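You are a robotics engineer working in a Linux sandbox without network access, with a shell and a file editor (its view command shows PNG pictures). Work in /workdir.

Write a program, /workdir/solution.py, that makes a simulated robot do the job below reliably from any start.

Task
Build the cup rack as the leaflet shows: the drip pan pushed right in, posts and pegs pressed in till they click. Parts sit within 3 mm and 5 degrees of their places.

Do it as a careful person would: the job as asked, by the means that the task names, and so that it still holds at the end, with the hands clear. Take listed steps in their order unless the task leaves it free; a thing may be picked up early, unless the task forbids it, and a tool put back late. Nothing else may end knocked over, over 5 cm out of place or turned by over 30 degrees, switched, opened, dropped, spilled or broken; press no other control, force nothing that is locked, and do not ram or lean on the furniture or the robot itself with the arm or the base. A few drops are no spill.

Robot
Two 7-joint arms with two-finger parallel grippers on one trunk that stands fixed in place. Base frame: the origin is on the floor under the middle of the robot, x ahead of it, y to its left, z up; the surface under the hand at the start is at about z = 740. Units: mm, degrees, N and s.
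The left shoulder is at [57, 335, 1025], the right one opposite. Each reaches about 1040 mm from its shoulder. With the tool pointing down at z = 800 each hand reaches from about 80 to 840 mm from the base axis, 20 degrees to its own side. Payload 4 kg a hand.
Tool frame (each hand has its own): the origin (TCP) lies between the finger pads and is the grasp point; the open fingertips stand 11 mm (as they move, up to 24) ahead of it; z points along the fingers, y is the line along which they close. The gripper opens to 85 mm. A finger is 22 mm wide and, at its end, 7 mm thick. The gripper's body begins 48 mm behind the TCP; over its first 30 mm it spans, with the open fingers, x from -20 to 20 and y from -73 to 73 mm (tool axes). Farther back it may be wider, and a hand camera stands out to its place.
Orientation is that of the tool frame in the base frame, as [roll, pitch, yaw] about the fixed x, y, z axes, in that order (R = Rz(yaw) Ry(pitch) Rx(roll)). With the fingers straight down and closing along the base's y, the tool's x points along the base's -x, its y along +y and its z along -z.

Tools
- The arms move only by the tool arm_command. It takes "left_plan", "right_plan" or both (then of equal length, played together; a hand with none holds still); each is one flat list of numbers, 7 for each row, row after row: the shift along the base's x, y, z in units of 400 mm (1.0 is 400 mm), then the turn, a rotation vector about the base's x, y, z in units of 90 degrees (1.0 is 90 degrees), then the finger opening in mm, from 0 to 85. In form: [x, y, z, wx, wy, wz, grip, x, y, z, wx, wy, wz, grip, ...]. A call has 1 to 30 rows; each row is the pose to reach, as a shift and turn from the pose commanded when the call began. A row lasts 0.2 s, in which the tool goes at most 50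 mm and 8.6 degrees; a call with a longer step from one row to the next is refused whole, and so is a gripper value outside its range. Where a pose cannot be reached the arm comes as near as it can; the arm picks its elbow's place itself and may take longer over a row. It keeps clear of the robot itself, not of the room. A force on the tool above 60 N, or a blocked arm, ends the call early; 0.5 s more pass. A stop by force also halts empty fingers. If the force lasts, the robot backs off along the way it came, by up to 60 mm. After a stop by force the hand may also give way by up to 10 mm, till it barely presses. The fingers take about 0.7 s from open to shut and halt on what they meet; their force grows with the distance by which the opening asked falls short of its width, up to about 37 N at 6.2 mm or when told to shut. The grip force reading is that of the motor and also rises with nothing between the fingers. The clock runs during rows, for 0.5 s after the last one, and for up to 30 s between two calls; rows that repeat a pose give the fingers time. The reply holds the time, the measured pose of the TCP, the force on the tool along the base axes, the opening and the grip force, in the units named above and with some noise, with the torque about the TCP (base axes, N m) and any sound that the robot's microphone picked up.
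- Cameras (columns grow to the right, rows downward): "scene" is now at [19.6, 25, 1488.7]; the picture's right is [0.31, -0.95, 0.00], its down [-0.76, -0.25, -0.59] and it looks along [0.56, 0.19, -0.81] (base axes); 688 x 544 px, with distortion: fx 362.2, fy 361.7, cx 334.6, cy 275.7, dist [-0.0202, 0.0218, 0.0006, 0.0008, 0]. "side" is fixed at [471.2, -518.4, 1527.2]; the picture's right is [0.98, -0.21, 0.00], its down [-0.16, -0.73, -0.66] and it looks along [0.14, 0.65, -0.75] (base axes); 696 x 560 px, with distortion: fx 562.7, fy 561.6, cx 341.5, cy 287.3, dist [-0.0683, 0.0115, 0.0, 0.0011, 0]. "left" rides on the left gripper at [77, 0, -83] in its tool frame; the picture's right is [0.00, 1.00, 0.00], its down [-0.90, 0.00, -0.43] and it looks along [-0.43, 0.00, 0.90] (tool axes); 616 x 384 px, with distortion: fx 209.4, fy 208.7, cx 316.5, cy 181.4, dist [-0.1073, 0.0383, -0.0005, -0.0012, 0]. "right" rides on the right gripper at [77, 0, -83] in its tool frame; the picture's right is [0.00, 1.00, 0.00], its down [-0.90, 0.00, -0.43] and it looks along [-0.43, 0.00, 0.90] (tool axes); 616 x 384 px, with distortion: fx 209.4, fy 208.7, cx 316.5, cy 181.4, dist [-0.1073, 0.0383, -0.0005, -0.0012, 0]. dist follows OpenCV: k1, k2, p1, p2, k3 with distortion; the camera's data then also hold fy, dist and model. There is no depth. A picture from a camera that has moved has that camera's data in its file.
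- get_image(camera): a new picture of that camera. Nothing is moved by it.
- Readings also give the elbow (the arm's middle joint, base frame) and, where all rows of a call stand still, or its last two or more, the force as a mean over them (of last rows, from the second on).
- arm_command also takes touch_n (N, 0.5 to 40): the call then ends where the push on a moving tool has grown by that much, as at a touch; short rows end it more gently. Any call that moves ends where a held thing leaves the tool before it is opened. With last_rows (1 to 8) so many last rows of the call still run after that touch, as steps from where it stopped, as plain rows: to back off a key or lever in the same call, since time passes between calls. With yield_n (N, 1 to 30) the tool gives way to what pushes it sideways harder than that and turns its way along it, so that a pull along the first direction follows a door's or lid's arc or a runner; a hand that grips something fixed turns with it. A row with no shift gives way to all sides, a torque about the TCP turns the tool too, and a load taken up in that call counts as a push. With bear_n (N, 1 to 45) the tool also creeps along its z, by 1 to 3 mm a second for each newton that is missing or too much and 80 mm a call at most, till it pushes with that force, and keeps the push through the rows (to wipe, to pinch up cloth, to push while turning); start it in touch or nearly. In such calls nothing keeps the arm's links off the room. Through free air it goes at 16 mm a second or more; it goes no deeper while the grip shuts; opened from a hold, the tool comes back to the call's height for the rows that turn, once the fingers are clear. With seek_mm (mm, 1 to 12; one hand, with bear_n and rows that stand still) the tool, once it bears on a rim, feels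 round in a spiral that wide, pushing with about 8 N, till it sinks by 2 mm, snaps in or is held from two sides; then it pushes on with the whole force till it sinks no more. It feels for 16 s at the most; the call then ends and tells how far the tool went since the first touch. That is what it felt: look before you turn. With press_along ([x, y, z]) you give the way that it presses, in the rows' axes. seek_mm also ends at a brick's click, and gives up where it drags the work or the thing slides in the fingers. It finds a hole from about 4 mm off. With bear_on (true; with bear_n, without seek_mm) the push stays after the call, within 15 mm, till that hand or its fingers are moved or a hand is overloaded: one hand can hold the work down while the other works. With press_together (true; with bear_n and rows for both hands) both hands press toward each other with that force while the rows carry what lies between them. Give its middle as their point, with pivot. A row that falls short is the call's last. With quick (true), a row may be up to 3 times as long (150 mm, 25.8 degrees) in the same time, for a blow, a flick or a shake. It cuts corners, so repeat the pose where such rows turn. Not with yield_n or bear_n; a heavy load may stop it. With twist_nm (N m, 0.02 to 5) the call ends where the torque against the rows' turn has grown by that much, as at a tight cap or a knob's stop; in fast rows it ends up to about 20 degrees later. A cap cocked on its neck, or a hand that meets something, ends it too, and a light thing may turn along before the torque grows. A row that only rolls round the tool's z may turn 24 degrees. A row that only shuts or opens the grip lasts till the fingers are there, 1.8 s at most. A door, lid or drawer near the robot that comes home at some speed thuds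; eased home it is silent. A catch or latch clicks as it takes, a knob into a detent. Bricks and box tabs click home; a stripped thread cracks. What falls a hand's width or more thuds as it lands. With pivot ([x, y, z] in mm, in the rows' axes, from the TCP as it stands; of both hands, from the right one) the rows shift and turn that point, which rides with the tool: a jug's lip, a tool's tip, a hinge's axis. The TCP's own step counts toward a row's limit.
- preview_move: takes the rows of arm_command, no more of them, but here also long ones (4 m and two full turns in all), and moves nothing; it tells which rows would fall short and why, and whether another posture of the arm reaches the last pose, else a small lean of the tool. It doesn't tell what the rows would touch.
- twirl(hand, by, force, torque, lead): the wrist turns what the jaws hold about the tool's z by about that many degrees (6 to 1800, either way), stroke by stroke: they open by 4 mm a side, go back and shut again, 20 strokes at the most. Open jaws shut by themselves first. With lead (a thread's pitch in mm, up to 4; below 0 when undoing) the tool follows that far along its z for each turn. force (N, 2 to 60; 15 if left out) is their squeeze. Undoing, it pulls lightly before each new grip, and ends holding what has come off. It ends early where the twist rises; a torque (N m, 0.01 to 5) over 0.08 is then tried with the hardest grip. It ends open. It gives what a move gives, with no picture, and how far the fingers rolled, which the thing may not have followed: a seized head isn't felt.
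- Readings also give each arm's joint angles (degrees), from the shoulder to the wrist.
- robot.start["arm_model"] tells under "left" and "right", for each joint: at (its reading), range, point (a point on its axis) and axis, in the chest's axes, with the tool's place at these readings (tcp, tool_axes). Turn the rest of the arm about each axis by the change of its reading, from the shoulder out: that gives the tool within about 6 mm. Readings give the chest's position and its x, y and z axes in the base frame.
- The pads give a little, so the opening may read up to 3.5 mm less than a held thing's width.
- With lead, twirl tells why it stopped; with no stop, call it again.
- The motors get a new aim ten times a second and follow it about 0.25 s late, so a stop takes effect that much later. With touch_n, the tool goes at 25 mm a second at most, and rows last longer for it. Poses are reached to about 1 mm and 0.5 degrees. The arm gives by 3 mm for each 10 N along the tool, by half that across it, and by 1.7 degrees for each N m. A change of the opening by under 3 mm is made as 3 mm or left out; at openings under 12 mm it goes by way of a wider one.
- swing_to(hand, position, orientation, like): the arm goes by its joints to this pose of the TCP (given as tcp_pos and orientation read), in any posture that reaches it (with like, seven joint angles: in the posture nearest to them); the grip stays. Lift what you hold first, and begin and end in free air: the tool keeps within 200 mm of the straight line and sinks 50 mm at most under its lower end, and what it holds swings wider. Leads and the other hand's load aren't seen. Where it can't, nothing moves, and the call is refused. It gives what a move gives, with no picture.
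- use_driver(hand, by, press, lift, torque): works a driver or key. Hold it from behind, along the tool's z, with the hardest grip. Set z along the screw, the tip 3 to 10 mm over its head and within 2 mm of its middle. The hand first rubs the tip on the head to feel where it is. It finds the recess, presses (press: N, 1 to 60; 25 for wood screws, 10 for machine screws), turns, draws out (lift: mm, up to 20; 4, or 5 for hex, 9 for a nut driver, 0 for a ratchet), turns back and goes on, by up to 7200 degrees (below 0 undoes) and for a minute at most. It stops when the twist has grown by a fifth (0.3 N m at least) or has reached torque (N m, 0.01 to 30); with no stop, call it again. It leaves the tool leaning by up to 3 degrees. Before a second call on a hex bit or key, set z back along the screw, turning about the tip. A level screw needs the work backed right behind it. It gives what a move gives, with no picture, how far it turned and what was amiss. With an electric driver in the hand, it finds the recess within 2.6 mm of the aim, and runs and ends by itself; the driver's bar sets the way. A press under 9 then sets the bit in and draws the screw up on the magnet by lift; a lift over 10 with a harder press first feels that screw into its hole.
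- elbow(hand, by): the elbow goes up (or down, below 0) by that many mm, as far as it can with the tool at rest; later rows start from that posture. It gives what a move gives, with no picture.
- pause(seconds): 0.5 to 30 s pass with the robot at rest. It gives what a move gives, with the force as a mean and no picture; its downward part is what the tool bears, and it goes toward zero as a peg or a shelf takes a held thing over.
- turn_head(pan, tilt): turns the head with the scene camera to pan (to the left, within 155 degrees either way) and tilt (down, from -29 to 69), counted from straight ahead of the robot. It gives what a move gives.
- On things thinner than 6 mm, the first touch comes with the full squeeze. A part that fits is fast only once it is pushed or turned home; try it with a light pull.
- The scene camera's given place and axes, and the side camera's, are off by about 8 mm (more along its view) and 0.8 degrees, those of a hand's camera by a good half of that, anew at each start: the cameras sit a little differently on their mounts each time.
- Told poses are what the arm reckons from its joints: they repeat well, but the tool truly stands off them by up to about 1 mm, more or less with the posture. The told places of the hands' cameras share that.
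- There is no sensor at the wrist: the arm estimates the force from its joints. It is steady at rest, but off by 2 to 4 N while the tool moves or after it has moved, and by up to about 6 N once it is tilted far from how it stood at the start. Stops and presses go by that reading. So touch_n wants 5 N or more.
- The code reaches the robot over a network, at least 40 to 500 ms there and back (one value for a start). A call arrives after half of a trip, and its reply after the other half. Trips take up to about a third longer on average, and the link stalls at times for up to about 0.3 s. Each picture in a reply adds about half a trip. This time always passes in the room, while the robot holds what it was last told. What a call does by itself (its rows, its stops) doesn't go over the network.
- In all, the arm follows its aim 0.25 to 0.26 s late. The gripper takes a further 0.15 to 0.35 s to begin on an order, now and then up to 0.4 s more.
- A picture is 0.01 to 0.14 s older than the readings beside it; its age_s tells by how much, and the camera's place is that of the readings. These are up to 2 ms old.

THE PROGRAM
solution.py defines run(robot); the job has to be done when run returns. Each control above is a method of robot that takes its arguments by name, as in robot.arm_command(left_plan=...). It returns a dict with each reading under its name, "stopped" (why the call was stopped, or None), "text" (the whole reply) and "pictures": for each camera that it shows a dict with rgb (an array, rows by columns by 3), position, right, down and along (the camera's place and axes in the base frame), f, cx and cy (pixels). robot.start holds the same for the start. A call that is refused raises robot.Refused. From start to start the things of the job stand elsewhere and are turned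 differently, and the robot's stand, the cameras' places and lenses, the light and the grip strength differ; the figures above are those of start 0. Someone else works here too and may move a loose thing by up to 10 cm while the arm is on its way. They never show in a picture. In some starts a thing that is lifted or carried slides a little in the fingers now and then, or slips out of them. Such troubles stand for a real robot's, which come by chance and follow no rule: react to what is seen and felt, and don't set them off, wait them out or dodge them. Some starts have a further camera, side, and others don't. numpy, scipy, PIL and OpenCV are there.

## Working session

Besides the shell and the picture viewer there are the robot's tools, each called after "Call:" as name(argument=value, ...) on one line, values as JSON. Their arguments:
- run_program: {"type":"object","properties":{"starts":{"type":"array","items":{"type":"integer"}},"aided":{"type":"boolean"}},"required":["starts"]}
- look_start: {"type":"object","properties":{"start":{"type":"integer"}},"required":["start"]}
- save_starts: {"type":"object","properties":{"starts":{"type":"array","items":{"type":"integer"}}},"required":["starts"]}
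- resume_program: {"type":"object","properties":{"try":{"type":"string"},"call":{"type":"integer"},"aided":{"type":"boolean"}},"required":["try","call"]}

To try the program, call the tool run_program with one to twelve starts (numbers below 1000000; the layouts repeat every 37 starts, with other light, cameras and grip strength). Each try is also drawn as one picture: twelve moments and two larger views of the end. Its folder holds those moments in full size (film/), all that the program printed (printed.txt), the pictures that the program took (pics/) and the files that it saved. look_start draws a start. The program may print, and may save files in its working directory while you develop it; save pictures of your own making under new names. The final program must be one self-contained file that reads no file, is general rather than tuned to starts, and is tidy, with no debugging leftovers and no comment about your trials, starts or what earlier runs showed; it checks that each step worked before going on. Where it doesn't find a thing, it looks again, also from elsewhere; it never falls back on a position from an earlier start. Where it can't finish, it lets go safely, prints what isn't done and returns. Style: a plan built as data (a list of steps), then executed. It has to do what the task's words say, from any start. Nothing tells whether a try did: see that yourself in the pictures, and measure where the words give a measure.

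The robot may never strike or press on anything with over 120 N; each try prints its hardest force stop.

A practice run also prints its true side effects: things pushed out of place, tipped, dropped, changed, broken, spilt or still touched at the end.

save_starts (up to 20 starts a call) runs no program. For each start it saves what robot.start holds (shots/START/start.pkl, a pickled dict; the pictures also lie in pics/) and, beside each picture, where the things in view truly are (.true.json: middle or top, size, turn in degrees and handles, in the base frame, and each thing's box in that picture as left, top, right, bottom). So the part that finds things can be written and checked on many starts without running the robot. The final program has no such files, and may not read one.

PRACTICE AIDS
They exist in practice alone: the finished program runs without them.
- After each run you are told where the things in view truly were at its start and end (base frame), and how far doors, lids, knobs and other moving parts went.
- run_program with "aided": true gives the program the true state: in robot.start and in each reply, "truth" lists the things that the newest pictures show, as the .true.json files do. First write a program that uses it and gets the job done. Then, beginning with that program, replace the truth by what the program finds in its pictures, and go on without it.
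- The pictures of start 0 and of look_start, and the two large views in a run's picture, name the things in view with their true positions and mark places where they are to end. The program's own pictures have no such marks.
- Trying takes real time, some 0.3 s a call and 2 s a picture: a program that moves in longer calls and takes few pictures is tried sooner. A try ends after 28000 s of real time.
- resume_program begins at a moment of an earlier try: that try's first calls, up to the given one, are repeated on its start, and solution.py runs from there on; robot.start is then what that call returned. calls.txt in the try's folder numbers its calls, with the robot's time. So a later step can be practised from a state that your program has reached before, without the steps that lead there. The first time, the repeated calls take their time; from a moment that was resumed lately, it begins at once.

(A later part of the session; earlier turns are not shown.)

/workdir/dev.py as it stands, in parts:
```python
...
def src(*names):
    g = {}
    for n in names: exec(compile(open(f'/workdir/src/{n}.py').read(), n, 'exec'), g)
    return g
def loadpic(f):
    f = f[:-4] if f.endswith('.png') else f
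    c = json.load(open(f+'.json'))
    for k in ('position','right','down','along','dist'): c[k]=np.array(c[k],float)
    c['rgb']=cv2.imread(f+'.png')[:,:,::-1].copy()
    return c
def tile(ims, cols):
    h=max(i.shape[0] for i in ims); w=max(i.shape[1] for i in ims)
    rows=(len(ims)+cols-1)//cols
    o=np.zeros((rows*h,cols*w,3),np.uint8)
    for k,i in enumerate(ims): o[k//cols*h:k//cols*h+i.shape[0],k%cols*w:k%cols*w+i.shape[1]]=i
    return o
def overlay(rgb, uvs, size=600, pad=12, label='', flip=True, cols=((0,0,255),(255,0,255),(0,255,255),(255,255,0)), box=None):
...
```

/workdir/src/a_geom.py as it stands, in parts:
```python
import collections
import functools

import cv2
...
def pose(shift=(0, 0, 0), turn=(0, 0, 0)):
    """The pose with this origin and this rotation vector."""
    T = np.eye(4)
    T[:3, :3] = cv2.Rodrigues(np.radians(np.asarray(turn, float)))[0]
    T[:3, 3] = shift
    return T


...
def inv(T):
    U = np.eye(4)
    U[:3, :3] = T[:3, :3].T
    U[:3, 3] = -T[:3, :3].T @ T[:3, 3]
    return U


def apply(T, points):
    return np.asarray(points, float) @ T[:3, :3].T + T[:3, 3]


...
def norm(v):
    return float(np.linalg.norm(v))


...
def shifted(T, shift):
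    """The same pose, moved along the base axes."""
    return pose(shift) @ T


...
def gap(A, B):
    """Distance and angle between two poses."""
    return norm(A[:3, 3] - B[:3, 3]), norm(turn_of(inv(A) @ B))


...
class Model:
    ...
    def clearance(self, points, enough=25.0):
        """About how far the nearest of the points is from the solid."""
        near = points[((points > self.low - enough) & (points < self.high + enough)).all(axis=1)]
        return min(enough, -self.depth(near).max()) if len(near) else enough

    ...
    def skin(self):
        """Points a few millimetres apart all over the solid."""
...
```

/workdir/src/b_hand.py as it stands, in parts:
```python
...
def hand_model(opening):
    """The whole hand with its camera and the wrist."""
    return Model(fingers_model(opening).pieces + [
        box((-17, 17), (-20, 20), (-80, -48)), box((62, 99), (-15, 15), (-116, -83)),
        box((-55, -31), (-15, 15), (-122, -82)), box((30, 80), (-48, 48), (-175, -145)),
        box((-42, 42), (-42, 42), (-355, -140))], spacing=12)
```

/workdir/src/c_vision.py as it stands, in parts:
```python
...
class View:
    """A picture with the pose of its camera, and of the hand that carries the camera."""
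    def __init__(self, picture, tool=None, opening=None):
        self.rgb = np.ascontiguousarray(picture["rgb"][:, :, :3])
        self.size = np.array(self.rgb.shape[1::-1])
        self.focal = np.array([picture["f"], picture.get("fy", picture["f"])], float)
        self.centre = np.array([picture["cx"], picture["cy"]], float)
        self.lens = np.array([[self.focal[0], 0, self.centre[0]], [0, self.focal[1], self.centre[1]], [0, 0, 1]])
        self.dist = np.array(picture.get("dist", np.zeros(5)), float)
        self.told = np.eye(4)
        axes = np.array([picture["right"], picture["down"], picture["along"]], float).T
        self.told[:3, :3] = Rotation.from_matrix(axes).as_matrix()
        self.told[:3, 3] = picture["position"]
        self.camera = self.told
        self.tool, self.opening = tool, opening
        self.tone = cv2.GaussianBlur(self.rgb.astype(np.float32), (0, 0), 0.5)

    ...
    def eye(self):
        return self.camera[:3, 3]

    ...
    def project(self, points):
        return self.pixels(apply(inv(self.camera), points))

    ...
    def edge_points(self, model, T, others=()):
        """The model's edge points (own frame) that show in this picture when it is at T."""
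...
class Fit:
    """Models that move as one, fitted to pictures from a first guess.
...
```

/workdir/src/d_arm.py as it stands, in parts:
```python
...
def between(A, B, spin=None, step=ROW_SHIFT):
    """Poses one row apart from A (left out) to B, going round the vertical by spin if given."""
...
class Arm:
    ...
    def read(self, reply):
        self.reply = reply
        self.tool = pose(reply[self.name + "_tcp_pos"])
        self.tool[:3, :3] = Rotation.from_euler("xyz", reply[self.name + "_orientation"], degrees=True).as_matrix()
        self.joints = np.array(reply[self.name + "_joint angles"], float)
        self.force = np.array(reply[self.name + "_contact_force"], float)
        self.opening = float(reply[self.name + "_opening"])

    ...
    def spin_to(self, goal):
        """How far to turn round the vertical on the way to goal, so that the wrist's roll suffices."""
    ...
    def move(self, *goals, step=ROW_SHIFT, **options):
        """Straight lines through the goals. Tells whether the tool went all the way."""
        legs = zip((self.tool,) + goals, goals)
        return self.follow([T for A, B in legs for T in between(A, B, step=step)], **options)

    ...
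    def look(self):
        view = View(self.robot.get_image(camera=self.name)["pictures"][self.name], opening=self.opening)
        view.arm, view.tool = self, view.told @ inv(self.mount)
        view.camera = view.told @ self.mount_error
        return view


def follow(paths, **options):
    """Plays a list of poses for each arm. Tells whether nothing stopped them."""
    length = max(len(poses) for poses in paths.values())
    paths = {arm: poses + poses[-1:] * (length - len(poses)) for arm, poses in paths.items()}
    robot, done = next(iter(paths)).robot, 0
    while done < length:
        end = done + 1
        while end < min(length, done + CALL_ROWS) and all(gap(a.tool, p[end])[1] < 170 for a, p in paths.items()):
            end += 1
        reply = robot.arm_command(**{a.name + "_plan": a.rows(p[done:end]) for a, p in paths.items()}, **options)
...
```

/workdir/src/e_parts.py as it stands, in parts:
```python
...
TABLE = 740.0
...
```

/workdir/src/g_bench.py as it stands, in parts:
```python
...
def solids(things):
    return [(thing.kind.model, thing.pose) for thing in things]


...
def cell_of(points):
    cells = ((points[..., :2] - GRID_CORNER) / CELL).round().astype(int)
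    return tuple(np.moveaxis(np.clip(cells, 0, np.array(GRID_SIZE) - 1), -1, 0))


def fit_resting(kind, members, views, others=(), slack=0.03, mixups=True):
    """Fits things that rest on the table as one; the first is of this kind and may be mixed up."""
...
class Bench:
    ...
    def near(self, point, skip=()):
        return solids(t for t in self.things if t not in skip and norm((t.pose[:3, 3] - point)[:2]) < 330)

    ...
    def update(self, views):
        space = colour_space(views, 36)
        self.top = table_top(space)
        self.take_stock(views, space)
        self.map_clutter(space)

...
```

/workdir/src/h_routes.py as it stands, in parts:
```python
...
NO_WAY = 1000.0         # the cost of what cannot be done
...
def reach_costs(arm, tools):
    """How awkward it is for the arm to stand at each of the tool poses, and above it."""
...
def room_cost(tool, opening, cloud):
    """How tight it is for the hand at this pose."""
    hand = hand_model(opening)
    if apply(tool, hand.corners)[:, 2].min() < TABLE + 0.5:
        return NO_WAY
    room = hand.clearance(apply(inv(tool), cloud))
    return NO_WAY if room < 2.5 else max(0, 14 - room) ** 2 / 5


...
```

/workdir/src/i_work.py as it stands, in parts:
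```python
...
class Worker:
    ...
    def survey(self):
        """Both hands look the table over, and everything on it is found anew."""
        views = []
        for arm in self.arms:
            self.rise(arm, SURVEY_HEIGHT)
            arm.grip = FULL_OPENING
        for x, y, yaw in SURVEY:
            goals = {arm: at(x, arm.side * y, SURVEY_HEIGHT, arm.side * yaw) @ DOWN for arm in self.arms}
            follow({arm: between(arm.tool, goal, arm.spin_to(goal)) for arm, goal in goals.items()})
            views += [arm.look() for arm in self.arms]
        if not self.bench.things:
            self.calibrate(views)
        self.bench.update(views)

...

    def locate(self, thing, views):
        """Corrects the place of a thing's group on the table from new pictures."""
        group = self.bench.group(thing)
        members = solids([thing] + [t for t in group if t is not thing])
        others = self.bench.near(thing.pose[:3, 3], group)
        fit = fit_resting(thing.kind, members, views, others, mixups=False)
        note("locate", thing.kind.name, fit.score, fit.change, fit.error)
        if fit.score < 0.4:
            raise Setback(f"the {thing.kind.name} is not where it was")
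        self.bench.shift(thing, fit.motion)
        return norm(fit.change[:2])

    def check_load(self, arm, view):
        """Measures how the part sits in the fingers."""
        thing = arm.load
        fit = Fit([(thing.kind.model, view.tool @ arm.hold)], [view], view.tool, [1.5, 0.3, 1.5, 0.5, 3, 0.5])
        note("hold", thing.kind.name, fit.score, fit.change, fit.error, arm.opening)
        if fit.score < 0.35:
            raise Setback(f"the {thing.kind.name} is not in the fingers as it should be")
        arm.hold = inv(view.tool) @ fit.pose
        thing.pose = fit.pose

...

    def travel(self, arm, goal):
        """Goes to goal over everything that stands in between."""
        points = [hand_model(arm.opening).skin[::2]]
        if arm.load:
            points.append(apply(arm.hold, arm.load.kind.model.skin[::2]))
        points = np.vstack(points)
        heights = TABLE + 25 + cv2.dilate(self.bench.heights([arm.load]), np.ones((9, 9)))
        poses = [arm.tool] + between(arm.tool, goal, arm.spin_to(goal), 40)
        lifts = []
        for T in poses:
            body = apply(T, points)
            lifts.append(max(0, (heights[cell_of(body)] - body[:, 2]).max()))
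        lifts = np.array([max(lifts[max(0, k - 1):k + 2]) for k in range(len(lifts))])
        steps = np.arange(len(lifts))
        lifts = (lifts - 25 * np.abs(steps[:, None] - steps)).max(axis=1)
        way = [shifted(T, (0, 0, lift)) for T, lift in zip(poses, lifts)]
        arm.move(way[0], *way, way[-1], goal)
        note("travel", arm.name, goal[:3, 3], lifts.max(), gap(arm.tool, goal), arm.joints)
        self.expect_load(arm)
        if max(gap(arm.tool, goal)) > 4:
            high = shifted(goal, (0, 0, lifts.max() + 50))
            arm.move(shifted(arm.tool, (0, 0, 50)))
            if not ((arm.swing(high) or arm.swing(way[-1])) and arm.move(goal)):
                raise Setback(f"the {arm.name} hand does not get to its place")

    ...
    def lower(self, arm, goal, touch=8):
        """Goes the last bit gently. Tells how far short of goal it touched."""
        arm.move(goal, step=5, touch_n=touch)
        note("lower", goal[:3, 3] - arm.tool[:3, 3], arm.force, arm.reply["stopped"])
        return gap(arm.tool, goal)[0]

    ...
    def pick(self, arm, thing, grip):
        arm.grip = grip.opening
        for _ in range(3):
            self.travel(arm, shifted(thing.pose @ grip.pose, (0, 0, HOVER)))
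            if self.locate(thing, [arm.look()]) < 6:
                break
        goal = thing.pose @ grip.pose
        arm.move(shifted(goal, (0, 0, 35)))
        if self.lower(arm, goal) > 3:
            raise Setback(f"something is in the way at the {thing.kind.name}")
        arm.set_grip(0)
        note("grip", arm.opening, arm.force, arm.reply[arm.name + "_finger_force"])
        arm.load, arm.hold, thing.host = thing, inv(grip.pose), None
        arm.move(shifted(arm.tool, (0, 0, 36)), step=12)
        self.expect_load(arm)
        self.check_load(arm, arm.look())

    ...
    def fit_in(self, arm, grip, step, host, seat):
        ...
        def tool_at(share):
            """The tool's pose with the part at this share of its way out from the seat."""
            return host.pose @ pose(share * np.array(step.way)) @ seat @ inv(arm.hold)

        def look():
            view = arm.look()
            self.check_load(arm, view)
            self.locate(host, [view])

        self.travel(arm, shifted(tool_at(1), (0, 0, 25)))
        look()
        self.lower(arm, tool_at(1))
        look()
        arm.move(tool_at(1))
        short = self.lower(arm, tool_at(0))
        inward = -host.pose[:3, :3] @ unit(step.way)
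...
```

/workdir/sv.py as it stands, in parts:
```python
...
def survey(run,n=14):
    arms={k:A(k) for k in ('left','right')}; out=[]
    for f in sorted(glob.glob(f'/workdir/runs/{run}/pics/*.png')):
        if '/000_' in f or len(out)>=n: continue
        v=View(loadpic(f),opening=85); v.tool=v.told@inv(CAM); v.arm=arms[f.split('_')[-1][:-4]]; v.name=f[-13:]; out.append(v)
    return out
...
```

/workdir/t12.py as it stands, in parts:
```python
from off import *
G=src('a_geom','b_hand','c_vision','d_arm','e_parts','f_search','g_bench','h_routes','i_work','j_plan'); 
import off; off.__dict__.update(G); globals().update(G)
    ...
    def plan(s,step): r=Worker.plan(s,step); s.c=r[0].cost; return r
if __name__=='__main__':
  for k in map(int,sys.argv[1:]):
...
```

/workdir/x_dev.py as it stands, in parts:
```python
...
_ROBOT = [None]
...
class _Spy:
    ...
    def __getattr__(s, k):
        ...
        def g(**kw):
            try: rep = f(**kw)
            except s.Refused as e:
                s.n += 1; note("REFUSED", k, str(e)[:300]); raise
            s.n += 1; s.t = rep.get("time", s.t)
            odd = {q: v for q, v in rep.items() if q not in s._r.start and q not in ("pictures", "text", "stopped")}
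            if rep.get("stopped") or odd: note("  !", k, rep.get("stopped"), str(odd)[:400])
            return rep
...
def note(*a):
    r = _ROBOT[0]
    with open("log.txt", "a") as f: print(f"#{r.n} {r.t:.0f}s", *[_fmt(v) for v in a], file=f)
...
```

View /workdir/v/a.png

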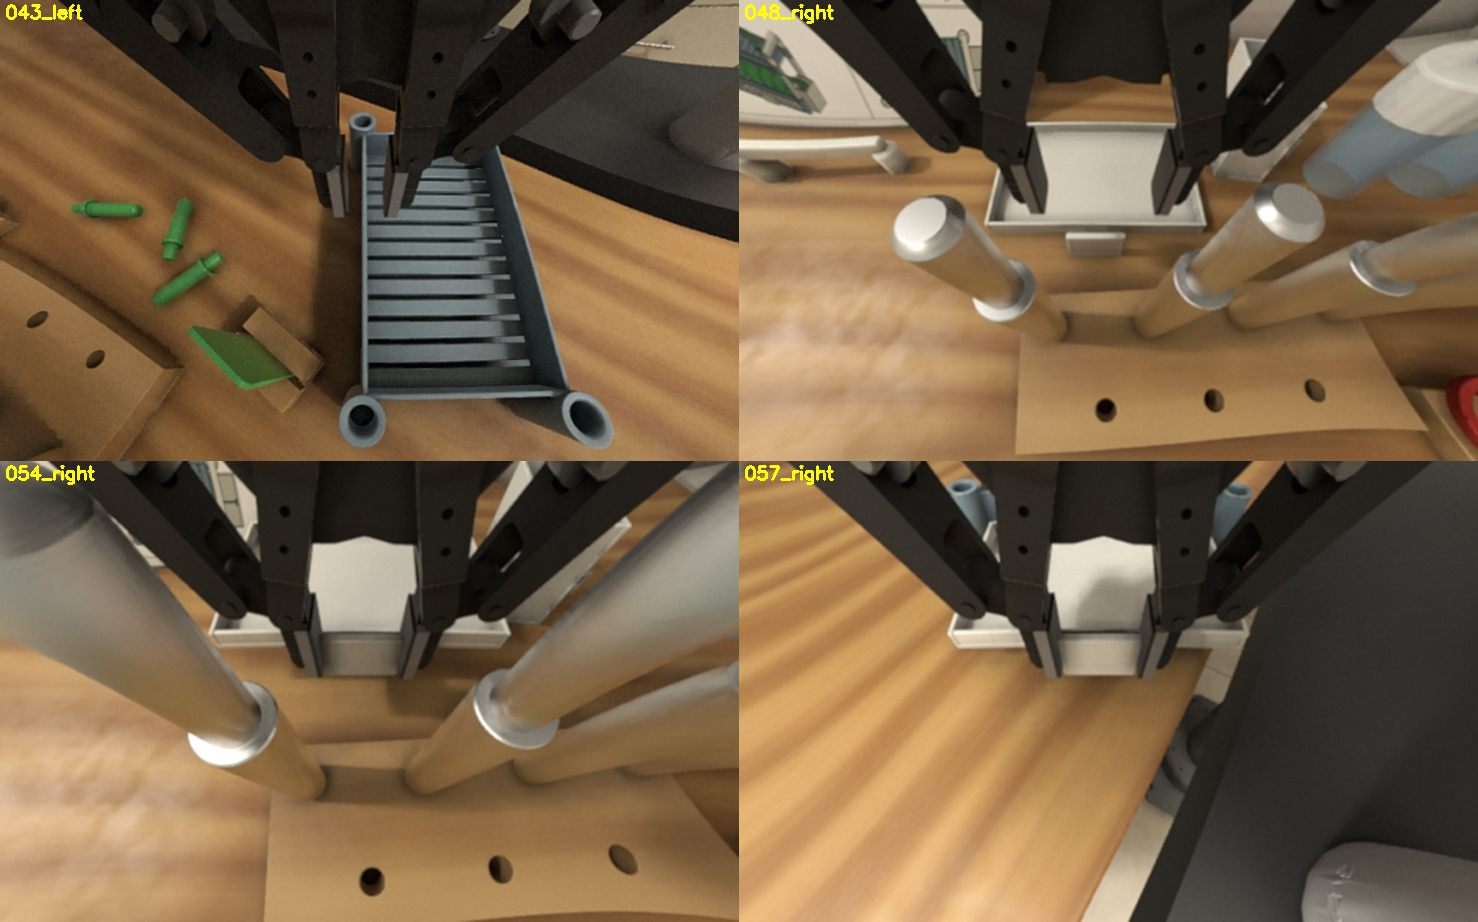

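```bash
cd /workdir && python3 - <<'E'
s=open('x_dev.py').read()
s=s.replace("""if q not in s._r.start and q not in ("pictures", "text", "stopped")}""","""if q not in s._r.start and q not in ("pictures", "text", "stopped", "taken") and not any(w in q for w in ("mean force", "joints allow", "stopped in"))}""")
s=s.replace("""note("  !", k, rep.get("stopped"), str(odd)[:400])""","""note("  !", str(rep.get("stopped")).replace("the force on the tool changed by as much as was asked; the commanded pose now lies on the row's line, as far along as the tool got", "touch")[:300], str(odd)[:500] if odd else "")""")
s+='''

import pickle as _pickle
_PICS = [0]
_look = Arm.look
def _look2(self):
    v = _look(self); v.number = _PICS[0]; _PICS[0] += 1
    return v
Arm.look = _look2
_NAMES = {id(k.model): n for n, k in list(globals().items()) if isinstance(k, Kind)}
_fit = Fit.__init__
_FITS = [0]
def _fit2(self, members, views, frame, spread, reaches=(5, 3, 2, 2), others=(), **kw):
    _fit(self, members, views, frame, spread, reaches, others, **kw)
    if len(views) <= 2 and views and views[-1].number == _PICS[0] - 1 and _PICS[0] > 14:
        nm = lambda L: [(_NAMES.get(id(m)), T) for m, T in L]
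        with open("fits.pkl", "ab") as f:
            _pickle.dump(dict(call=_ROBOT[0].n, members=nm(members), others=nm(others), frame=frame, spread=spread, reaches=reaches, motion=self.motion, score=self.score,
                              views=[(v.number, v.camera, v.tool, v.opening, nm(getattr(v, "load", []))) for v in views]), f)
Fit.__init__ = _fit2
'''
open('x_dev.py','w').write(s)
E
cat > rf.py <<'E'
"""rf.py RUN call[,call..] : overlays of the fits made after those calls (red before, yellow after)"""
from dev import *
G=src('a_geom','b_hand','c_vision','d_arm','e_parts','f_search','g_bench'); globals().update(G)
def fits(run):
    f=open(f'runs/{run}/fits.pkl','rb'); out=[]
    while True:
        try: out.append(pickle.load(f))
        except EOFError: return out
def load(run,d):
    pics=[p for p in sorted(glob.glob(f'runs/{run}/pics/*.png'),key=lambda p:int(p.split('/')[-1].split('_')[0])) if '/000_' not in p]
    m=lambda L:[(G[n].model,T) for n,T in L if n]
    vs=[]
    for n,cam,tool,op,ld in d['views']:
        v=View(loadpic(pics[n]),tool,op); v.camera=cam; v.load=m(ld); vs.append(v)
    return m(d['members']),vs,m(d['others'])
def draw(v,members,motion,others,label,size=620):
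    uv=[np.vstack([v.project(apply(M@T,v.edge_points(m,M@T,[(a,M@U) for a,U in members if U is not T]+others)[0])) for m,T in members]) for M in (np.eye(4),motion)]
    if not len(uv[1]): return overlay(v.rgb,[],size,label=label,box=[(0,0),(616,384)])
    return overlay(v.rgb,uv,size,25,label,cols=((0,0,255),(0,255,255)))
if __name__=='__main__':
    run=sys.argv[1]; calls=list(map(int,sys.argv[2].split(','))); ims=[]
    for d in fits(run):
        if d['call'] in calls:
            me,vs,ot=load(run,d); ims.append(draw(vs[-1],me,d['motion'],ot,f"#{d['call']} {d['members'][0][0]} {d['score']:.2f}",int(sys.argv[3]) if len(sys.argv)>3 else 500))
    cv2.imwrite('v/a.png',tile(ims,3 if len(ims)>4 else 2))
E
python3 - <<'E'
s=open('/workdir/src/c_vision.py').read()
s=s.replace("""        self.tool, self.opening = tool, opening
""","""        self.tool, self.opening, self.load = tool, opening, []
""")
open('/workdir/src/c_vision.py','w').write(s)
s=open('/workdir/src/d_arm.py').read()
s=s.replace("""        view.camera = view.told @ self.mount_error
        return view
""","""        view.camera = view.told @ self.mount_error
        self.last_view = view
        return view

    def preview(self, tool):
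        \"\"\"A stand-in for the picture that the hand would take at this pose.\"\"\"
        view = copy.copy(self.last_view)
        view.tool, view.camera, view.opening = tool, tool @ self.mount @ self.mount_error, self.opening
        return view

    def carried(self, tool):
        return [(self.load.kind.model, tool @ self.hold)] if self.load else []
""")
open('/workdir/src/d_arm.py','w').write(s)
s=open('/workdir/src/a_geom.py').read()
s=s.replace("import collections\n","import collections\nimport copy\n")
open('/workdir/src/a_geom.py','w').write(s)
s=open('/workdir/src/c_vision.py').read()
s=s.replace("""self.tool, self.opening, self.load = tool, opening, []""","""self.tool, self.opening = tool, opening""")
open('/workdir/src/c_vision.py','w').write(s)

s=open('/workdir/src/i_work.py').read()
s=s.replace("""    def locate(self, thing, views):
        \"\"\"Corrects the place of a thing's group on the table from new pictures.\"\"\"
        group = self.bench.group(thing)
        members = solids([thing] + [t for t in group if t is not thing])
        others = self.bench.near(thing.pose[:3, 3], group)
        fit = fit_resting(thing.kind, members, views, others, mixups=False)
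        note("locate", thing.kind.name, fit.score, fit.change, fit.error)
""","""    def in_sight(self, arm, thing, tool):
        \"\"\"How much of a thing's edges the hand's camera would see from this pose.\"\"\"
        view, others = arm.preview(tool), self.bench.near(thing.pose[:3, 3], [thing, arm.load]) + arm.carried(tool)
        points = apply(thing.pose, view.edge_points(thing.kind.model, thing.pose, others)[0])
        return np.minimum(1, 200 / np.linalg.norm(points - view.eye, axis=1)).sum()

    def vantage(self, arm, thing, tool):
        \"\"\"A free pose near this one from which the hand's camera sees the thing well.\"\"\"
        lift = self.lifter(arm)
        poses = [shifted(tool, (r * np.cos(a), r * np.sin(a), 25 + r / 3))
                 for r, ways in ((0, 1), (80, 6), (160, 8)) for a in np.linspace(0, 2 * np.pi, ways, False)]
        poses = np.array(poses[:1] + [shifted(T, (0, 0, lift(T))) for T in poses[1:]])
        worth = np.array([self.in_sight(arm, thing, T) for T in poses]) * (reach_costs(arm, poses) < NO_WAY)
        note("vantage", worth)
        return poses[0] if worth[0] > min(150, 0.6 * worth.max()) else poses[worth.argmax()]

    def locate(self, thing, view):
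        \"\"\"Corrects the place of a thing's group on the table from a new picture.\"\"\"
        group = self.bench.group(thing)
        members = solids([thing] + [t for t in group if t is not thing])
        others = self.bench.near(thing.pose[:3, 3], group + [view.arm.load]) + view.arm.carried(view.tool)
        fit = fit_resting(thing.kind, members, [view], others, mixups=False)
        note("locate", thing.kind.name, fit.score, fit.change)
""")
s=s.replace("[arm.look()]","arm.look()")
s=s.replace("""    def travel(self, arm, goal):
        \"\"\"Goes to goal over everything that stands in between.\"\"\"
        points = [hand_model(arm.opening).skin[::2]]
        if arm.load:
            points.append(apply(arm.hold, arm.load.kind.model.skin[::2]))
        points = np.vstack(points)
        heights = TABLE + 25 + cv2.dilate(self.bench.heights([arm.load]), np.ones((9, 9)))
        poses = [arm.tool] + between(arm.tool, goal, arm.spin_to(goal), 40)
        lifts = []
        for T in poses:
            body = apply(T, points)
            lifts.append(max(0, (heights[cell_of(body)] - body[:, 2]).max()))
        lifts = np.array(""","""    def lifter(self, arm):
        \"\"\"A function that tells how much higher than a pose the hand must be to pass over everything.\"\"\"
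        body = [(hand_model(arm.opening), np.eye(4))] + arm.carried(np.eye(4))
        points = np.vstack([apply(T, model.skin[::2]) for model, T in body])
        heights = TABLE + 25 + cv2.dilate(self.bench.heights([arm.load]), np.ones((9, 9)))
        return lambda tool: max(0, (heights[cell_of(apply(tool, points))] - apply(tool, points)[:, 2]).max())

    def travel(self, arm, goal):
        \"\"\"Goes to goal over everything that stands in between.\"\"\"
        poses = [arm.tool] + between(arm.tool, goal, arm.spin_to(goal), 40)
        lifts = list(map(self.lifter(arm), poses))
        lifts = np.array(""")
s=s.replace("""        def look():
            view = arm.look()
            self.check_load(arm, view)
            self.locate(host, [view])

        self.travel(arm, shifted(tool_at(1), (0, 0, 25)))
        look()
        self.lower(arm, tool_at(1))
        look()
        arm.move(tool_at(1))
""","""        self.travel(arm, self.vantage(arm, host, tool_at(1)))
        view = arm.look()
        self.check_load(arm, view)
        self.locate(host, view)
        if gap(arm.tool, tool_at(1))[0] > 40:
            self.travel(arm, shifted(tool_at(1), (0, 0, 25)))
        self.lower(arm, tool_at(1))
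        view = arm.look()
        self.check_load(arm, view)
        if self.in_sight(arm, host, view.tool) > 100:
            self.locate(host, view)
        arm.move(tool_at(1))
""")
s=s.replace("""        fit = Fit([(thing.kind.model, view.tool @ arm.hold)], [view], view.tool, [1.5, 0.3, 1.5, 0.5, 3, 0.5])
        note("hold", thing.kind.name, fit.score, fit.change, fit.error, arm.opening)
""","""        fit, slid = (Fit(arm.carried(view.tool), [view], view.tool, spread)
                     for spread in ([0.1, 0.1, 0.02, 0.1, 1, 0.1], [3, 0.3, 3, 0.5, 3, 0.5]))
        note("hold", thing.kind.name, fit.score, fit.change, slid.score, slid.change, arm.opening)
        if slid.score > fit.score + 0.1:
            fit = slid
""")
s=s.replace("""arm.move(way[0], *way, way[-1], goal)""","""arm.move(*way[:1] * (lifts[0] > 0), *way, *way[-1:] * (lifts[-1] > 0), goal)""".replace("*way[:1] * (lifts[0] > 0)","way[0]").replace("*way[-1:] * (lifts[-1] > 0)","way[-1]"))
open('/workdir/src/i_work.py','w').write(s)

s=open('/workdir/src/h_routes.py').read()
s=s.replace("""    room = hand.clearance(apply(inv(tool), cloud))
    return NO_WAY if room < 2.5 else max(0, 14 - room) ** 2 / 5
""","""    points = apply(inv(tool), cloud)
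    by_tips = points[:, 2] > -20
    room = min(2 * hand.clearance(points[by_tips]), hand.clearance(points[~by_tips]))
    return NO_WAY if room < 5 else max(0, 18 - room) ** 2 / 4
""")
open('/workdir/src/h_routes.py','w').write(s)
E
python3 t12.py 0 2; ./mk.sh x_dev.py
```

```text
0 13s base:l0> pan:r16> pan:r16/16(14) comb:l16/16(24) hold:r0/0(11) divi:r0/0(9) post:l0/0(0) post:r0/0(0) post:r0/0(0) post:r16/16(1) tier:l0/0(0) peg:l47/46(15) peg:r33/60(31) peg:r33/60(31) bar:l0/0(0) FAIL there is no way to bring the carrying bar to its place
2 12s base:l0> pan:r16> pan:l16/16(7) comb:l0/0(0) hold:r0/0(13) divi:r0/0(9) post:r0/0(0) post:r0/0(0) post:r0/0(0) post:r0/0(1) tier:l0/0(0) peg:r0/0(0) peg:l33/60(21) peg:l47/46(35) bar:l16/16(1) bar:r32/32(23)
1517 solution.py
```

Call:
run_program(starts=[0,2])

```text
start 0: the program ran to its end; ended at 52 s after 30 calls; force stops 0; side effects: none; picture: runs/009_start0/film.png
truly, at the start (base frame, mm): cup rack base middle [553.0, 250.0, 768.0], turned -135.0 degrees; drip pan middle [724.0, -65.0, 755.0], turned -90.0 degrees; saucer comb middle [807.0, 556.0, 763.0], turned 22.0 degrees; chopstick holder middle [775.0, -207.0, 780.0], turned 83.0 degrees; divider middle [488.0, 34.0, 789.0], turned -97.0 degrees; upper tier middle [572.0, 607.0, 752.0], turned 85.0 degrees; carrying bar middle [718.0, 361.0, 757.0], turned 178.0 degrees; carrying bar middle [746.0, 188.0, 757.0], turned 5.0 degrees; rack post middle [599.0, -38.0, 816.0], turned 93.0 degrees; rack post middle [602.0, -98.0, 816.0], turned 93.0 degrees; rack post middle [605.0, -158.0, 816.0], turned 93.0 degrees; rack post middle [609.0, -218.0, 816.0], turned 93.0 degrees; cup peg middle [479.0, -68.0, 748.0], turned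 54.0 degrees; cup peg middle [451.0, -114.0, 748.0], turned 139.0 degrees; cup peg middle [473.0, -195.0, 748.0], turned -166.0 degrees; post block middle [582.0, -129.0, 752.0], turned -87.0 degrees
truly, at the end (base frame, mm): cup rack base middle [554.0, 249.0, 768.0], turned -136.0 degrees; drip pan middle [724.0, -65.0, 755.0], turned -90.0 degrees; saucer comb middle [807.0, 556.0, 763.0], turned 22.0 degrees; chopstick holder middle [775.0, -207.0, 780.0], turned 83.0 degrees; divider middle [488.0, 34.0, 789.0], turned -97.0 degrees; upper tier middle [572.0, 607.0, 752.0], turned 85.0 degrees; carrying bar middle [718.0, 361.0, 757.0], turned 178.0 degrees; carrying bar middle [746.0, 188.0, 757.0], turned 5.0 degrees; rack post middle [599.0, -38.0, 816.0], turned 93.0 degrees; rack post middle [602.0, -98.0, 816.0], turned 93.0 degrees; rack post middle [605.0, -158.0, 816.0], turned 93.0 degrees; rack post middle [609.0, -218.0, 816.0], turned 93.0 degrees; cup peg middle [479.0, -68.0, 748.0], turned 54.0 degrees; cup peg middle [451.0, -114.0, 748.0], turned 139.0 degrees; cup peg middle [473.0, -195.0, 748.0], turned -166.0 degrees; slotted block middle [488.0, 34.0, 752.0], turned -97.0 degrees
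Not done: base; the base has slipped out of the fingers

start 2: the program ran to its end; ended at 417 s after 197 calls; force stops 0; side effects: none; picture: runs/009_start2/film.png
truly, at the start (base frame, mm): cup rack base middle [611.0, 203.0, 768.0], turned -92.0 degrees; drip pan middle [740.0, -113.0, 755.0], turned -92.0 degrees; saucer comb middle [677.0, 448.0, 763.0], turned 96.0 degrees; chopstick holder middle [789.0, -265.0, 780.0], turned -92.0 degrees; divider middle [398.0, 135.0, 789.0], turned -101.0 degrees; upper tier middle [473.0, 494.0, 752.0], turned 93.0 degrees; carrying bar middle [423.0, 267.0, 757.0], turned 128.0 degrees; carrying bar middle [745.0, 95.0, 757.0], turned 164.0 degrees; rack post middle [610.0, -65.0, 816.0], turned 90.0 degrees; rack post middle [610.0, -125.0, 816.0], turned 90.0 degrees; rack post middle [610.0, -185.0, 816.0], turned 90.0 degrees; rack post middle [610.0, -245.0, 816.0], turned 90.0 degrees; cup peg middle [471.0, -72.0, 748.0], turned 170.0 degrees; cup peg middle [564.0, -155.0, 782.0], turned 90.0 degrees; cup peg middle [494.0, -213.0, 748.0], turned 0.0 degrees; post block middle [588.0, -155.0, 752.0], turned -90.0 degrees
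truly, at the end (base frame, mm): cup rack base middle [341.0, 20.0, 768.0], turned -1.0 degrees; drip pan middle [341.0, 5.0, 759.0], turned -1.0 degrees; saucer comb middle [342.0, 20.0, 791.0], turned -1.0 degrees; chopstick holder middle [461.0, 16.0, 785.0], turned -1.0 degrees; divider middle [650.0, 14.0, 759.0], turned -91.0 degrees; upper tier middle [472.0, 492.0, 752.0], turned 93.0 degrees; carrying bar middle [423.0, 267.0, 757.0], turned 128.0 degrees; carrying bar middle [745.0, 95.0, 757.0], turned 164.0 degrees; rack post middle [450.0, 76.0, 848.0], turned 179.0 degrees; rack post middle [234.0, 79.0, 848.0], turned 179.0 degrees; rack post middle [448.0, -40.0, 848.0], turned 179.0 degrees; rack post middle [232.0, -37.0, 848.0], turned 179.0 degrees; cup peg middle [471.0, -72.0, 748.0], turned 170.0 degrees; cup peg middle [564.0, -155.0, 782.0], turned 90.0 degrees; cup peg middle [494.0, -213.0, 748.0], turned 0.0 degrees; slotted block middle [398.0, 135.0, 752.0], turned -101.0 degrees
Not done: upper tier; the upper tier has slipped out of the fingers
```

```bash
cd /workdir && tail -5 runs/009_start0/log.txt; grep -v "travel\|vantage" runs/009_start2/log.txt | grep -v "^left\|^right\|^time\|^chest\|^head\|^$" | cut -c1-260
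```

```text
#26 46s locate base 0.79 [-0.1 0.5 0.0 -0.0 0.0 0.1]
#28 50s lower [-0.0 0.1 1.0] [-0.5 -0.8 -0.8] None
#29 51s grip 2.90 [0.3 -2.1 -0.6] 32.90
#30 52s   ! stopped in row 3 (left hand): the held thing left the tool; the commanded pose is now the measured one 
#30 52s end 61.71
#21 24s site [340.0 20.0] 0.00 0.00 left
#25 51s locate base 0.83 [0.7 -0.5 0.0 -0.0 -0.0 -0.0]
#27 55s lower [0.2 0.0 0.0] [0.2 0.0 2.2] None
#28 56s grip 2.80 [-0.1 0.6 1.9] 19.10
#30 58s hold base 0.64 [-0.1 0.5 0.0 0.4 -0.3 0.2] 0.70 [-0.4 0.8 -0.3 0.7 -0.2 0.1] 2.80
#33 68s hold base 0.67 [-0.1 0.4 -0.0 0.2 0.3 -0.1] 0.73 [-0.5 0.8 -0.7 0.6 0.4 -0.2] 2.80
#34 71s   ! stopped in row 7 (left hand): touch 
#34 71s lower [0.1 -0.1 -2.2] [1.0 -0.5 -2.7] stopped in row 7 (left hand): the force on the tool changed by as much as was asked; the commanded pose now lies on the row's line, as far along as the tool got
#37 74s locate base 0.81 [0.1 0.5 0.0 0.0 0.0 -0.2]
#37 74s leg drip pan 47.93 right [-85.3 -1.1 30.4] 16.00 None
#40 90s locate drip pan 0.71 [-0.6 -1.7 0.0 -0.0 -0.0 0.1]
#42 94s lower [-0.8 0.1 -0.4] [-1.0 -0.2 0.5] None
#43 96s grip 2.80 [-0.8 0.0 0.0] 18.30
#45 97s hold drip pan 0.43 [-0.1 0.0 0.0 0.0 -1.5 -0.1] 0.48 [-2.6 0.5 1.0 -0.6 3.6 -0.1] 3.20
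#47 102s hold drip pan 0.45 [-0.0 0.0 -0.0 -0.0 -0.1 -0.1] 0.49 [-2.0 0.3 -2.1 0.1 4.3 -0.0] 3.20
#48 105s   ! stopped in row 7 (right hand): touch 
#48 105s lower [-0.3 0.1 -3.3] [0.4 -0.5 0.3] stopped in row 7 (right hand): the force on the tool changed by as much as was asked; the commanded pose now lies on the row's line, as far along as the tool got
#51 108s locate drip pan 0.72 [0.0 0.1 0.0 -0.0 -0.0 -0.0]
#51 108s leg drip pan 7.08 left [-0.0 -70.7 34.0] 16.00 0
#54 121s locate drip pan 0.69 [0.4 1.9 -0.0 0.0 -0.0 -0.3]
#56 125s lower [-0.4 -0.9 0.2] [1.2 -1.0 0.8] None
#57 127s grip 40.00 [-0.9 0.4 -1.0] 22.50
#59 129s hold drip pan 0.66 [0.1 0.1 0.0 -0.3 0.4 -0.0] 0.80 [0.3 0.1 0.9 -0.7 -0.4 -0.2] 40.00
#61 133s hold drip pan 0.70 [-0.3 0.0 -0.0 0.0 2.1 -0.1] 0.78 [-0.8 0.0 -0.1 0.1 2.6 -0.1] 40.00
#61 133s locate base 0.81 [-0.3 -0.1 0.0 0.0 -0.0 0.1]
#63 138s lower [-0.5 -0.2 0.1] [0.5 -0.6 -0.4] None
#64 138s hold drip pan 0.74 [-0.2 -0.0 -0.0 0.0 -0.1 0.0] 0.75 [-0.4 -0.0 0.0 0.0 0.0 0.0] 40.00
#66 146s lower [0.3 1.0 -1.1] [0.4 -3.0 1.2] None
#67 148s press [0.3 -1.2 -1.0] [1.0 -5.0 3.2] time: 148.2
#70 152s seated 0.73 [-0.5 1.2 2.8 0.4 -0.0 -0.3] [0.2 0.3 0.5 0.3 0.2 0.2]
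#70 152s leg saucer comb 0.00 left [0.0 0.0 42.4] 0.00 0
#72 158s locate saucer comb 0.86 [-0.4 -0.7 -0.0 0.0 0.0 0.1]
#74 163s lower [0.4 0.1 0.2] [-0.8 0.9 1.8] None
#75 164s grip 4.00 [-0.7 0.9 1.9] 18.90
#77 166s hold saucer comb 0.73 [0.1 0.5 0.0 -0.2 0.2 -0.0] 0.84 [0.3 0.7 0.8 -0.1 -0.2 -0.0] 4.00
#79 171s hold saucer comb 0.82 [-0.0 0.1 0.0 0.0 -0.2 -0.0] 0.82 [-0.1 0.2 0.0 0.1 -0.0 -0.0] 4.00
#79 171s locate base 0.77 [-0.4 1.9 0.0 -0.0 0.0 -0.1]
#80 174s lower [-0.3 -0.2 -0.3] [0.2 1.1 0.7] None
#81 174s hold saucer comb 0.79 [-0.0 0.0 -0.0 0.1 0.1 0.0] 0.79 [-0.1 0.1 0.0 0.1 0.2 0.0] 4.00
#81 174s locate base 0.77 [-0.1 -0.1 -0.0 0.0 0.0 0.0]
#83 178s   ! stopped in row 8 (left hand): touch 
#83 178s lower [-0.6 0.8 -1.5] [-0.1 1.4 5.5] stopped in row 8 (left hand): the force on the tool changed by as much as was asked; the commanded pose now lies on the row's line, as far along as the tool got
#84 181s press [0.0 -0.1 -1.4] [0.4 0.9 2.6] time: 180.8
#87 184s seated 0.83 [0.7 0.6 2.1 0.0 -0.1 -0.3] [0.1 0.1 0.1 0.2 0.1 0.1]
#87 184s leg chopstick holder 12.75 right [3.6 -42.0 84.3] 0.00 0
#90 194s locate chopstick holder 0.62 [0.3 -0.9 0.0 0.0 -0.0 0.0]
#92 198s lower [1.2 -0.1 1.9] [1.7 -0.2 0.9] None
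#93 200s grip 2.80 [1.8 -0.3 0.8] 18.00
#95 202s hold chopstick holder 0.47 [-0.0 0.3 -0.0 -0.1 -0.2 -0.1] 0.66 [-0.5 0.5 -2.8 0.0 0.6 -0.2] 2.80
#97 207s hold chopstick holder 0.64 [0.2 -0.0 0.0 0.1 0.9 -0.0] 0.65 [0.8 -0.1 -0.3 0.3 0.7 0.4] 2.80
#97 207s locate base 0.63 [0.5 -0.2 0.0 -0.0 -0.0 -0.2]
#98 210s lower [0.9 0.7 0.5] [-1.4 -0.3 -1.2] None
#99 210s hold chopstick holder 0.63 [0.1 -0.0 0.0 -0.0 -0.6 -0.0] 0.63 [0.2 -0.1 0.1 -0.2 -0.7 0.1] 2.80
#99 210s locate base 0.63 [0.6 0.2 0.0 -0.0 -0.0 0.1]
#101 214s   ! stopped in row 6 (right hand): touch 
#101 214s lower [0.3 0.6 -4.3] [0.9 -2.3 0.3] stopped in row 6 (right hand): the force on the tool changed by as much as was asked; the commanded pose now lies on the row's line, as far along as the tool got
#102 231s   ! None {'the right tool went since the first touch': [0.2, -6.6, -0.9]}
#102 231s press [-0.1 7.0 -3.2] [6.4 0.4 2.7] time: 231.0
the right tool went since the first touch: [0.2, -6.6, -0.9]
#105 234s seated 0.61 [-1.0 -1.8 -1.9 0.6 3.9 -0.0] [0.3 0.2 0.3 0.2 0.3 0.2]
#105 234s leg divider 9.30 right [0.0 0.0 98.3] 0.00 0
#107 240s locate divider 0.77 [0.7 -1.0 0.0 0.0 0.0 0.7]
#109 244s lower [-0.6 0.2 0.9] [-0.1 -1.0 0.1] None
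#110 245s grip 2.80 [-0.1 -0.9 0.4] 18.30
#112 247s hold divider 0.59 [-0.0 0.3 -0.0 -0.2 -0.4 0.1] 0.76 [-0.9 0.7 -0.1 -0.1 1.1 0.2] 2.80
#114 251s hold divider 0.70 [0.0 0.0 -0.0 -0.0 0.1 -0.0] 0.68 [0.9 0.1 -0.2 0.0 0.8 -0.3] 2.80
#114 251s locate chopstick holder 0.64 [-0.6 -4.3 0.0 -0.0 0.0 0.0]
#115 254s lower [0.1 -0.4 0.3] [0.0 -1.7 -0.1] None
#116 254s hold divider 0.71 [0.0 0.0 -0.0 -0.0 0.2 -0.0] 0.74 [1.7 0.1 -0.5 -0.1 2.0 -0.2] 2.80
#116 254s locate chopstick holder 0.62 [-0.4 -0.1 0.0 -0.0 0.0 -0.1]
#118 257s   ! stopped in row 4 (right hand): touch 
#118 257s lower [-0.1 0.1 -79.3] [0.3 -0.1 0.4] stopped in row 4 (right hand): the force on the tool changed by as much as was asked; the commanded pose now lies on the row's line, as far along as the tool got
#119 274s   ! None {'the right tool went since the first touch': [-1.0, 0.0, -0.7]}
#119 274s press [0.5 0.0 -78.5] [1.8 -1.2 4.4] time: 274.3
the right tool went since the first touch: [-1.0, 0.0, -0.7]
#120 276s   ! None {'heard': 'thud'}
#122 278s seated 0.27 [0.1 -0.9 0.1 -0.3 0.2 -0.8] [2.0 1.0 2.0 0.7 2.0 1.1]
#122 278s leg post 0.00 right [0.0 0.0 131.5] 0.01 0
#124 284s locate post 0.71 [-0.2 -1.6 0.0 -0.0 -0.0 0.1]
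#126 288s lower [-0.6 -0.7 0.4] [0.5 -0.7 -1.3] None
#127 289s grip 12.50 [0.5 -0.7 -1.0] 22.20
#129 291s hold post 0.48 [-0.1 0.2 -0.0 -0.3 -0.2 -0.0] 0.61 [-1.9 0.5 0.7 -0.4 0.7 0.0] 12.50
#131 295s hold post 0.65 [0.0 0.0 0.0 0.1 -0.1 -0.0] 0.71 [1.8 0.3 -1.3 0.3 -0.8 -0.0] 12.50
#131 295s locate base 0.71 [0.6 0.0 0.0 -0.0 0.0 -0.3]
#132 298s lower [0.4 0.7 0.5] [1.0 -1.0 -0.5] None
#133 298s hold post 0.65 [0.0 -0.0 0.0 0.1 0.1 -0.0] 0.70 [1.5 0.4 -1.1 0.4 -0.5 -0.0] 12.50
#133 298s locate base 0.69 [0.2 0.0 0.0 -0.0 0.0 -0.0]
#135 302s lower [-0.2 0.6 -1.0] [1.2 -1.1 1.0] None
#136 304s   ! None {'heard': 'snap'}
#136 304s press [-1.2 -1.0 3.3] [-2.1 -4.2 29.1] time: 304.2
heard: snap
#139 309s seated 0.72 [0.4 0.4 1.7 -0.4 0.3 -0.0] [0.3 0.5 1.0 0.3 0.1 2.0]
#139 309s leg post 0.00 right [0.0 0.0 131.5] 0.01 0
#141 314s locate post 0.69 [-0.1 0.2 0.0 0.0 -0.0 -0.0]
#143 318s lower [0.5 0.4 0.5] [-0.2 -0.4 1.0] None
#144 320s grip 12.50 [0.3 -2.5 -1.0] 22.50
#146 321s hold post 0.42 [-0.1 0.2 -0.0 -0.1 0.2 0.0] 0.49 [-0.9 0.3 -0.3 -0.2 0.6 0.0] 12.50
#148 326s hold post 0.68 [-0.0 0.1 -0.0 -0.0 -0.1 0.0] 0.72 [0.8 0.4 -1.5 0.2 -0.3 -0.0] 12.50
#148 326s locate base 0.65 [2.8 0.5 0.0 0.0 -0.0 0.3]
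#149 328s lower [-0.0 -0.4 0.2] [-0.2 -0.9 -0.9] None
#150 328s hold post 0.67 [-0.0 0.1 -0.0 -0.1 0.9 0.0] 0.70 [-0.2 0.3 -0.5 0.1 1.3 -0.0] 12.50
#150 328s locate base 0.63 [0.3 -0.4 0.0 0.0 -0.0 0.0]
#152 332s lower [0.5 -0.3 -0.7] [0.9 0.3 3.0] None
#153 335s   ! None {'heard': 'snap'}
#153 335s press [0.8 -1.7 2.2] [-2.5 -5.8 31.7] time: 335.0
heard: snap
#156 339s seated 0.76 [-1.5 1.2 2.4 -0.4 -0.1 -0.0] [0.3 0.5 1.1 0.3 0.2 2.0]
#156 339s leg post 0.00 right [0.0 0.0 131.5] 0.01 0
#158 345s locate post 0.71 [-0.1 -0.1 0.0 0.0 -0.0 -0.2]
#160 349s lower [-0.0 -0.1 0.7] [0.4 -0.5 0.0] None
#161 350s grip 12.50 [0.8 -0.1 1.6] 23.10
#163 352s hold post 0.43 [-0.1 0.1 -0.0 -0.1 0.2 0.0] 0.49 [-1.5 0.2 0.3 -0.2 0.9 0.0] 12.50
#165 356s hold post 0.64 [-0.0 0.1 -0.0 -0.1 -0.0 0.0] 0.70 [-0.3 0.6 -0.1 0.1 0.1 -0.0] 12.50
#165 356s locate base 0.66 [-2.9 1.6 0.1 -0.0 0.0 -0.3]
#166 359s lower [-0.3 0.4 0.7] [-1.2 0.0 -1.2] None
#167 359s hold post 0.66 [-0.0 0.1 -0.0 -0.0 -0.1 0.0] 0.69 [0.5 0.4 -0.8 0.1 -0.2 -0.0] 12.50
#167 359s locate base 0.62 [0.2 -0.2 0.1 -0.0 0.0 0.0]
#169 363s lower [-0.4 -0.5 -1.6] [1.9 -1.9 2.4] None
#170 366s   ! None {'heard': 'snap'}
#170 366s press [-0.9 -1.1 2.4] [-4.3 -6.6 30.1] time: 365.6
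heard: snap
#173 370s seated 0.76 [0.5 -0.5 1.0 -0.1 0.2 -0.0] [0.3 0.8 1.1 0.5 0.1 2.0]
#173 370s leg post 0.63 right [0.0 0.0 131.5] 0.01 0
#175 374s locate post 0.75 [-0.4 0.5 0.0 0.0 0.0 -0.0]
#177 379s lower [0.1 0.5 0.8] [-0.4 -1.5 0.4] None
#178 380s grip 12.50 [-0.5 -1.6 0.5] 22.90
#180 382s hold post 0.51 [-0.1 0.2 -0.0 -0.3 0.1 0.0] 0.61 [-1.2 0.5 0.2 -0.3 0.6 0.0] 12.50
#182 386s hold post 0.69 [-0.0 0.1 -0.0 -0.0 0.0 0.0] 0.67 [-0.6 0.3 -0.1 0.1 1.6 -0.0] 12.50
#182 386s locate base 0.59 [2.5 0.3 0.1 0.0 -0.0 -0.1]
#183 389s lower [-0.6 0.0 0.7] [0.4 -0.5 1.1] None
#184 389s hold post 0.71 [-0.0 0.1 -0.0 -0.0 0.2 0.0] 0.73 [0.7 0.4 -1.2 0.2 -0.1 -0.0] 12.50
#184 389s locate base 0.56 [0.4 -0.1 0.1 0.0 -0.0 0.1]
#186 393s lower [0.6 0.4 -0.6] [-0.4 -0.6 0.6] None
#187 396s   ! None {'heard': 'snap'}
#187 396s press [0.2 -0.8 2.1] [-4.6 -6.3 30.8] time: 395.6
heard: snap
#190 400s seated 0.74 [-2.0 -0.3 1.6 -0.2 -0.0 -0.0] [0.3 0.5 1.1 0.3 0.2 2.0]
#190 400s leg upper tier 0.00 left [0.0 0.0 29.3] 0.00 0
#193 410s locate upper tier 0.80 [0.1 -0.6 0.0 -0.0 0.0 0.0]
#195 414s lower [0.2 0.4 0.8] [0.7 -0.6 0.8] None
#196 416s grip 19.20 [0.7 1.4 -0.2] 22.70
#197 417s   ! stopped in row 3 (left hand): the held thing left the tool; the commanded pose is now the measured one 
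#197 417s end 428.29
```

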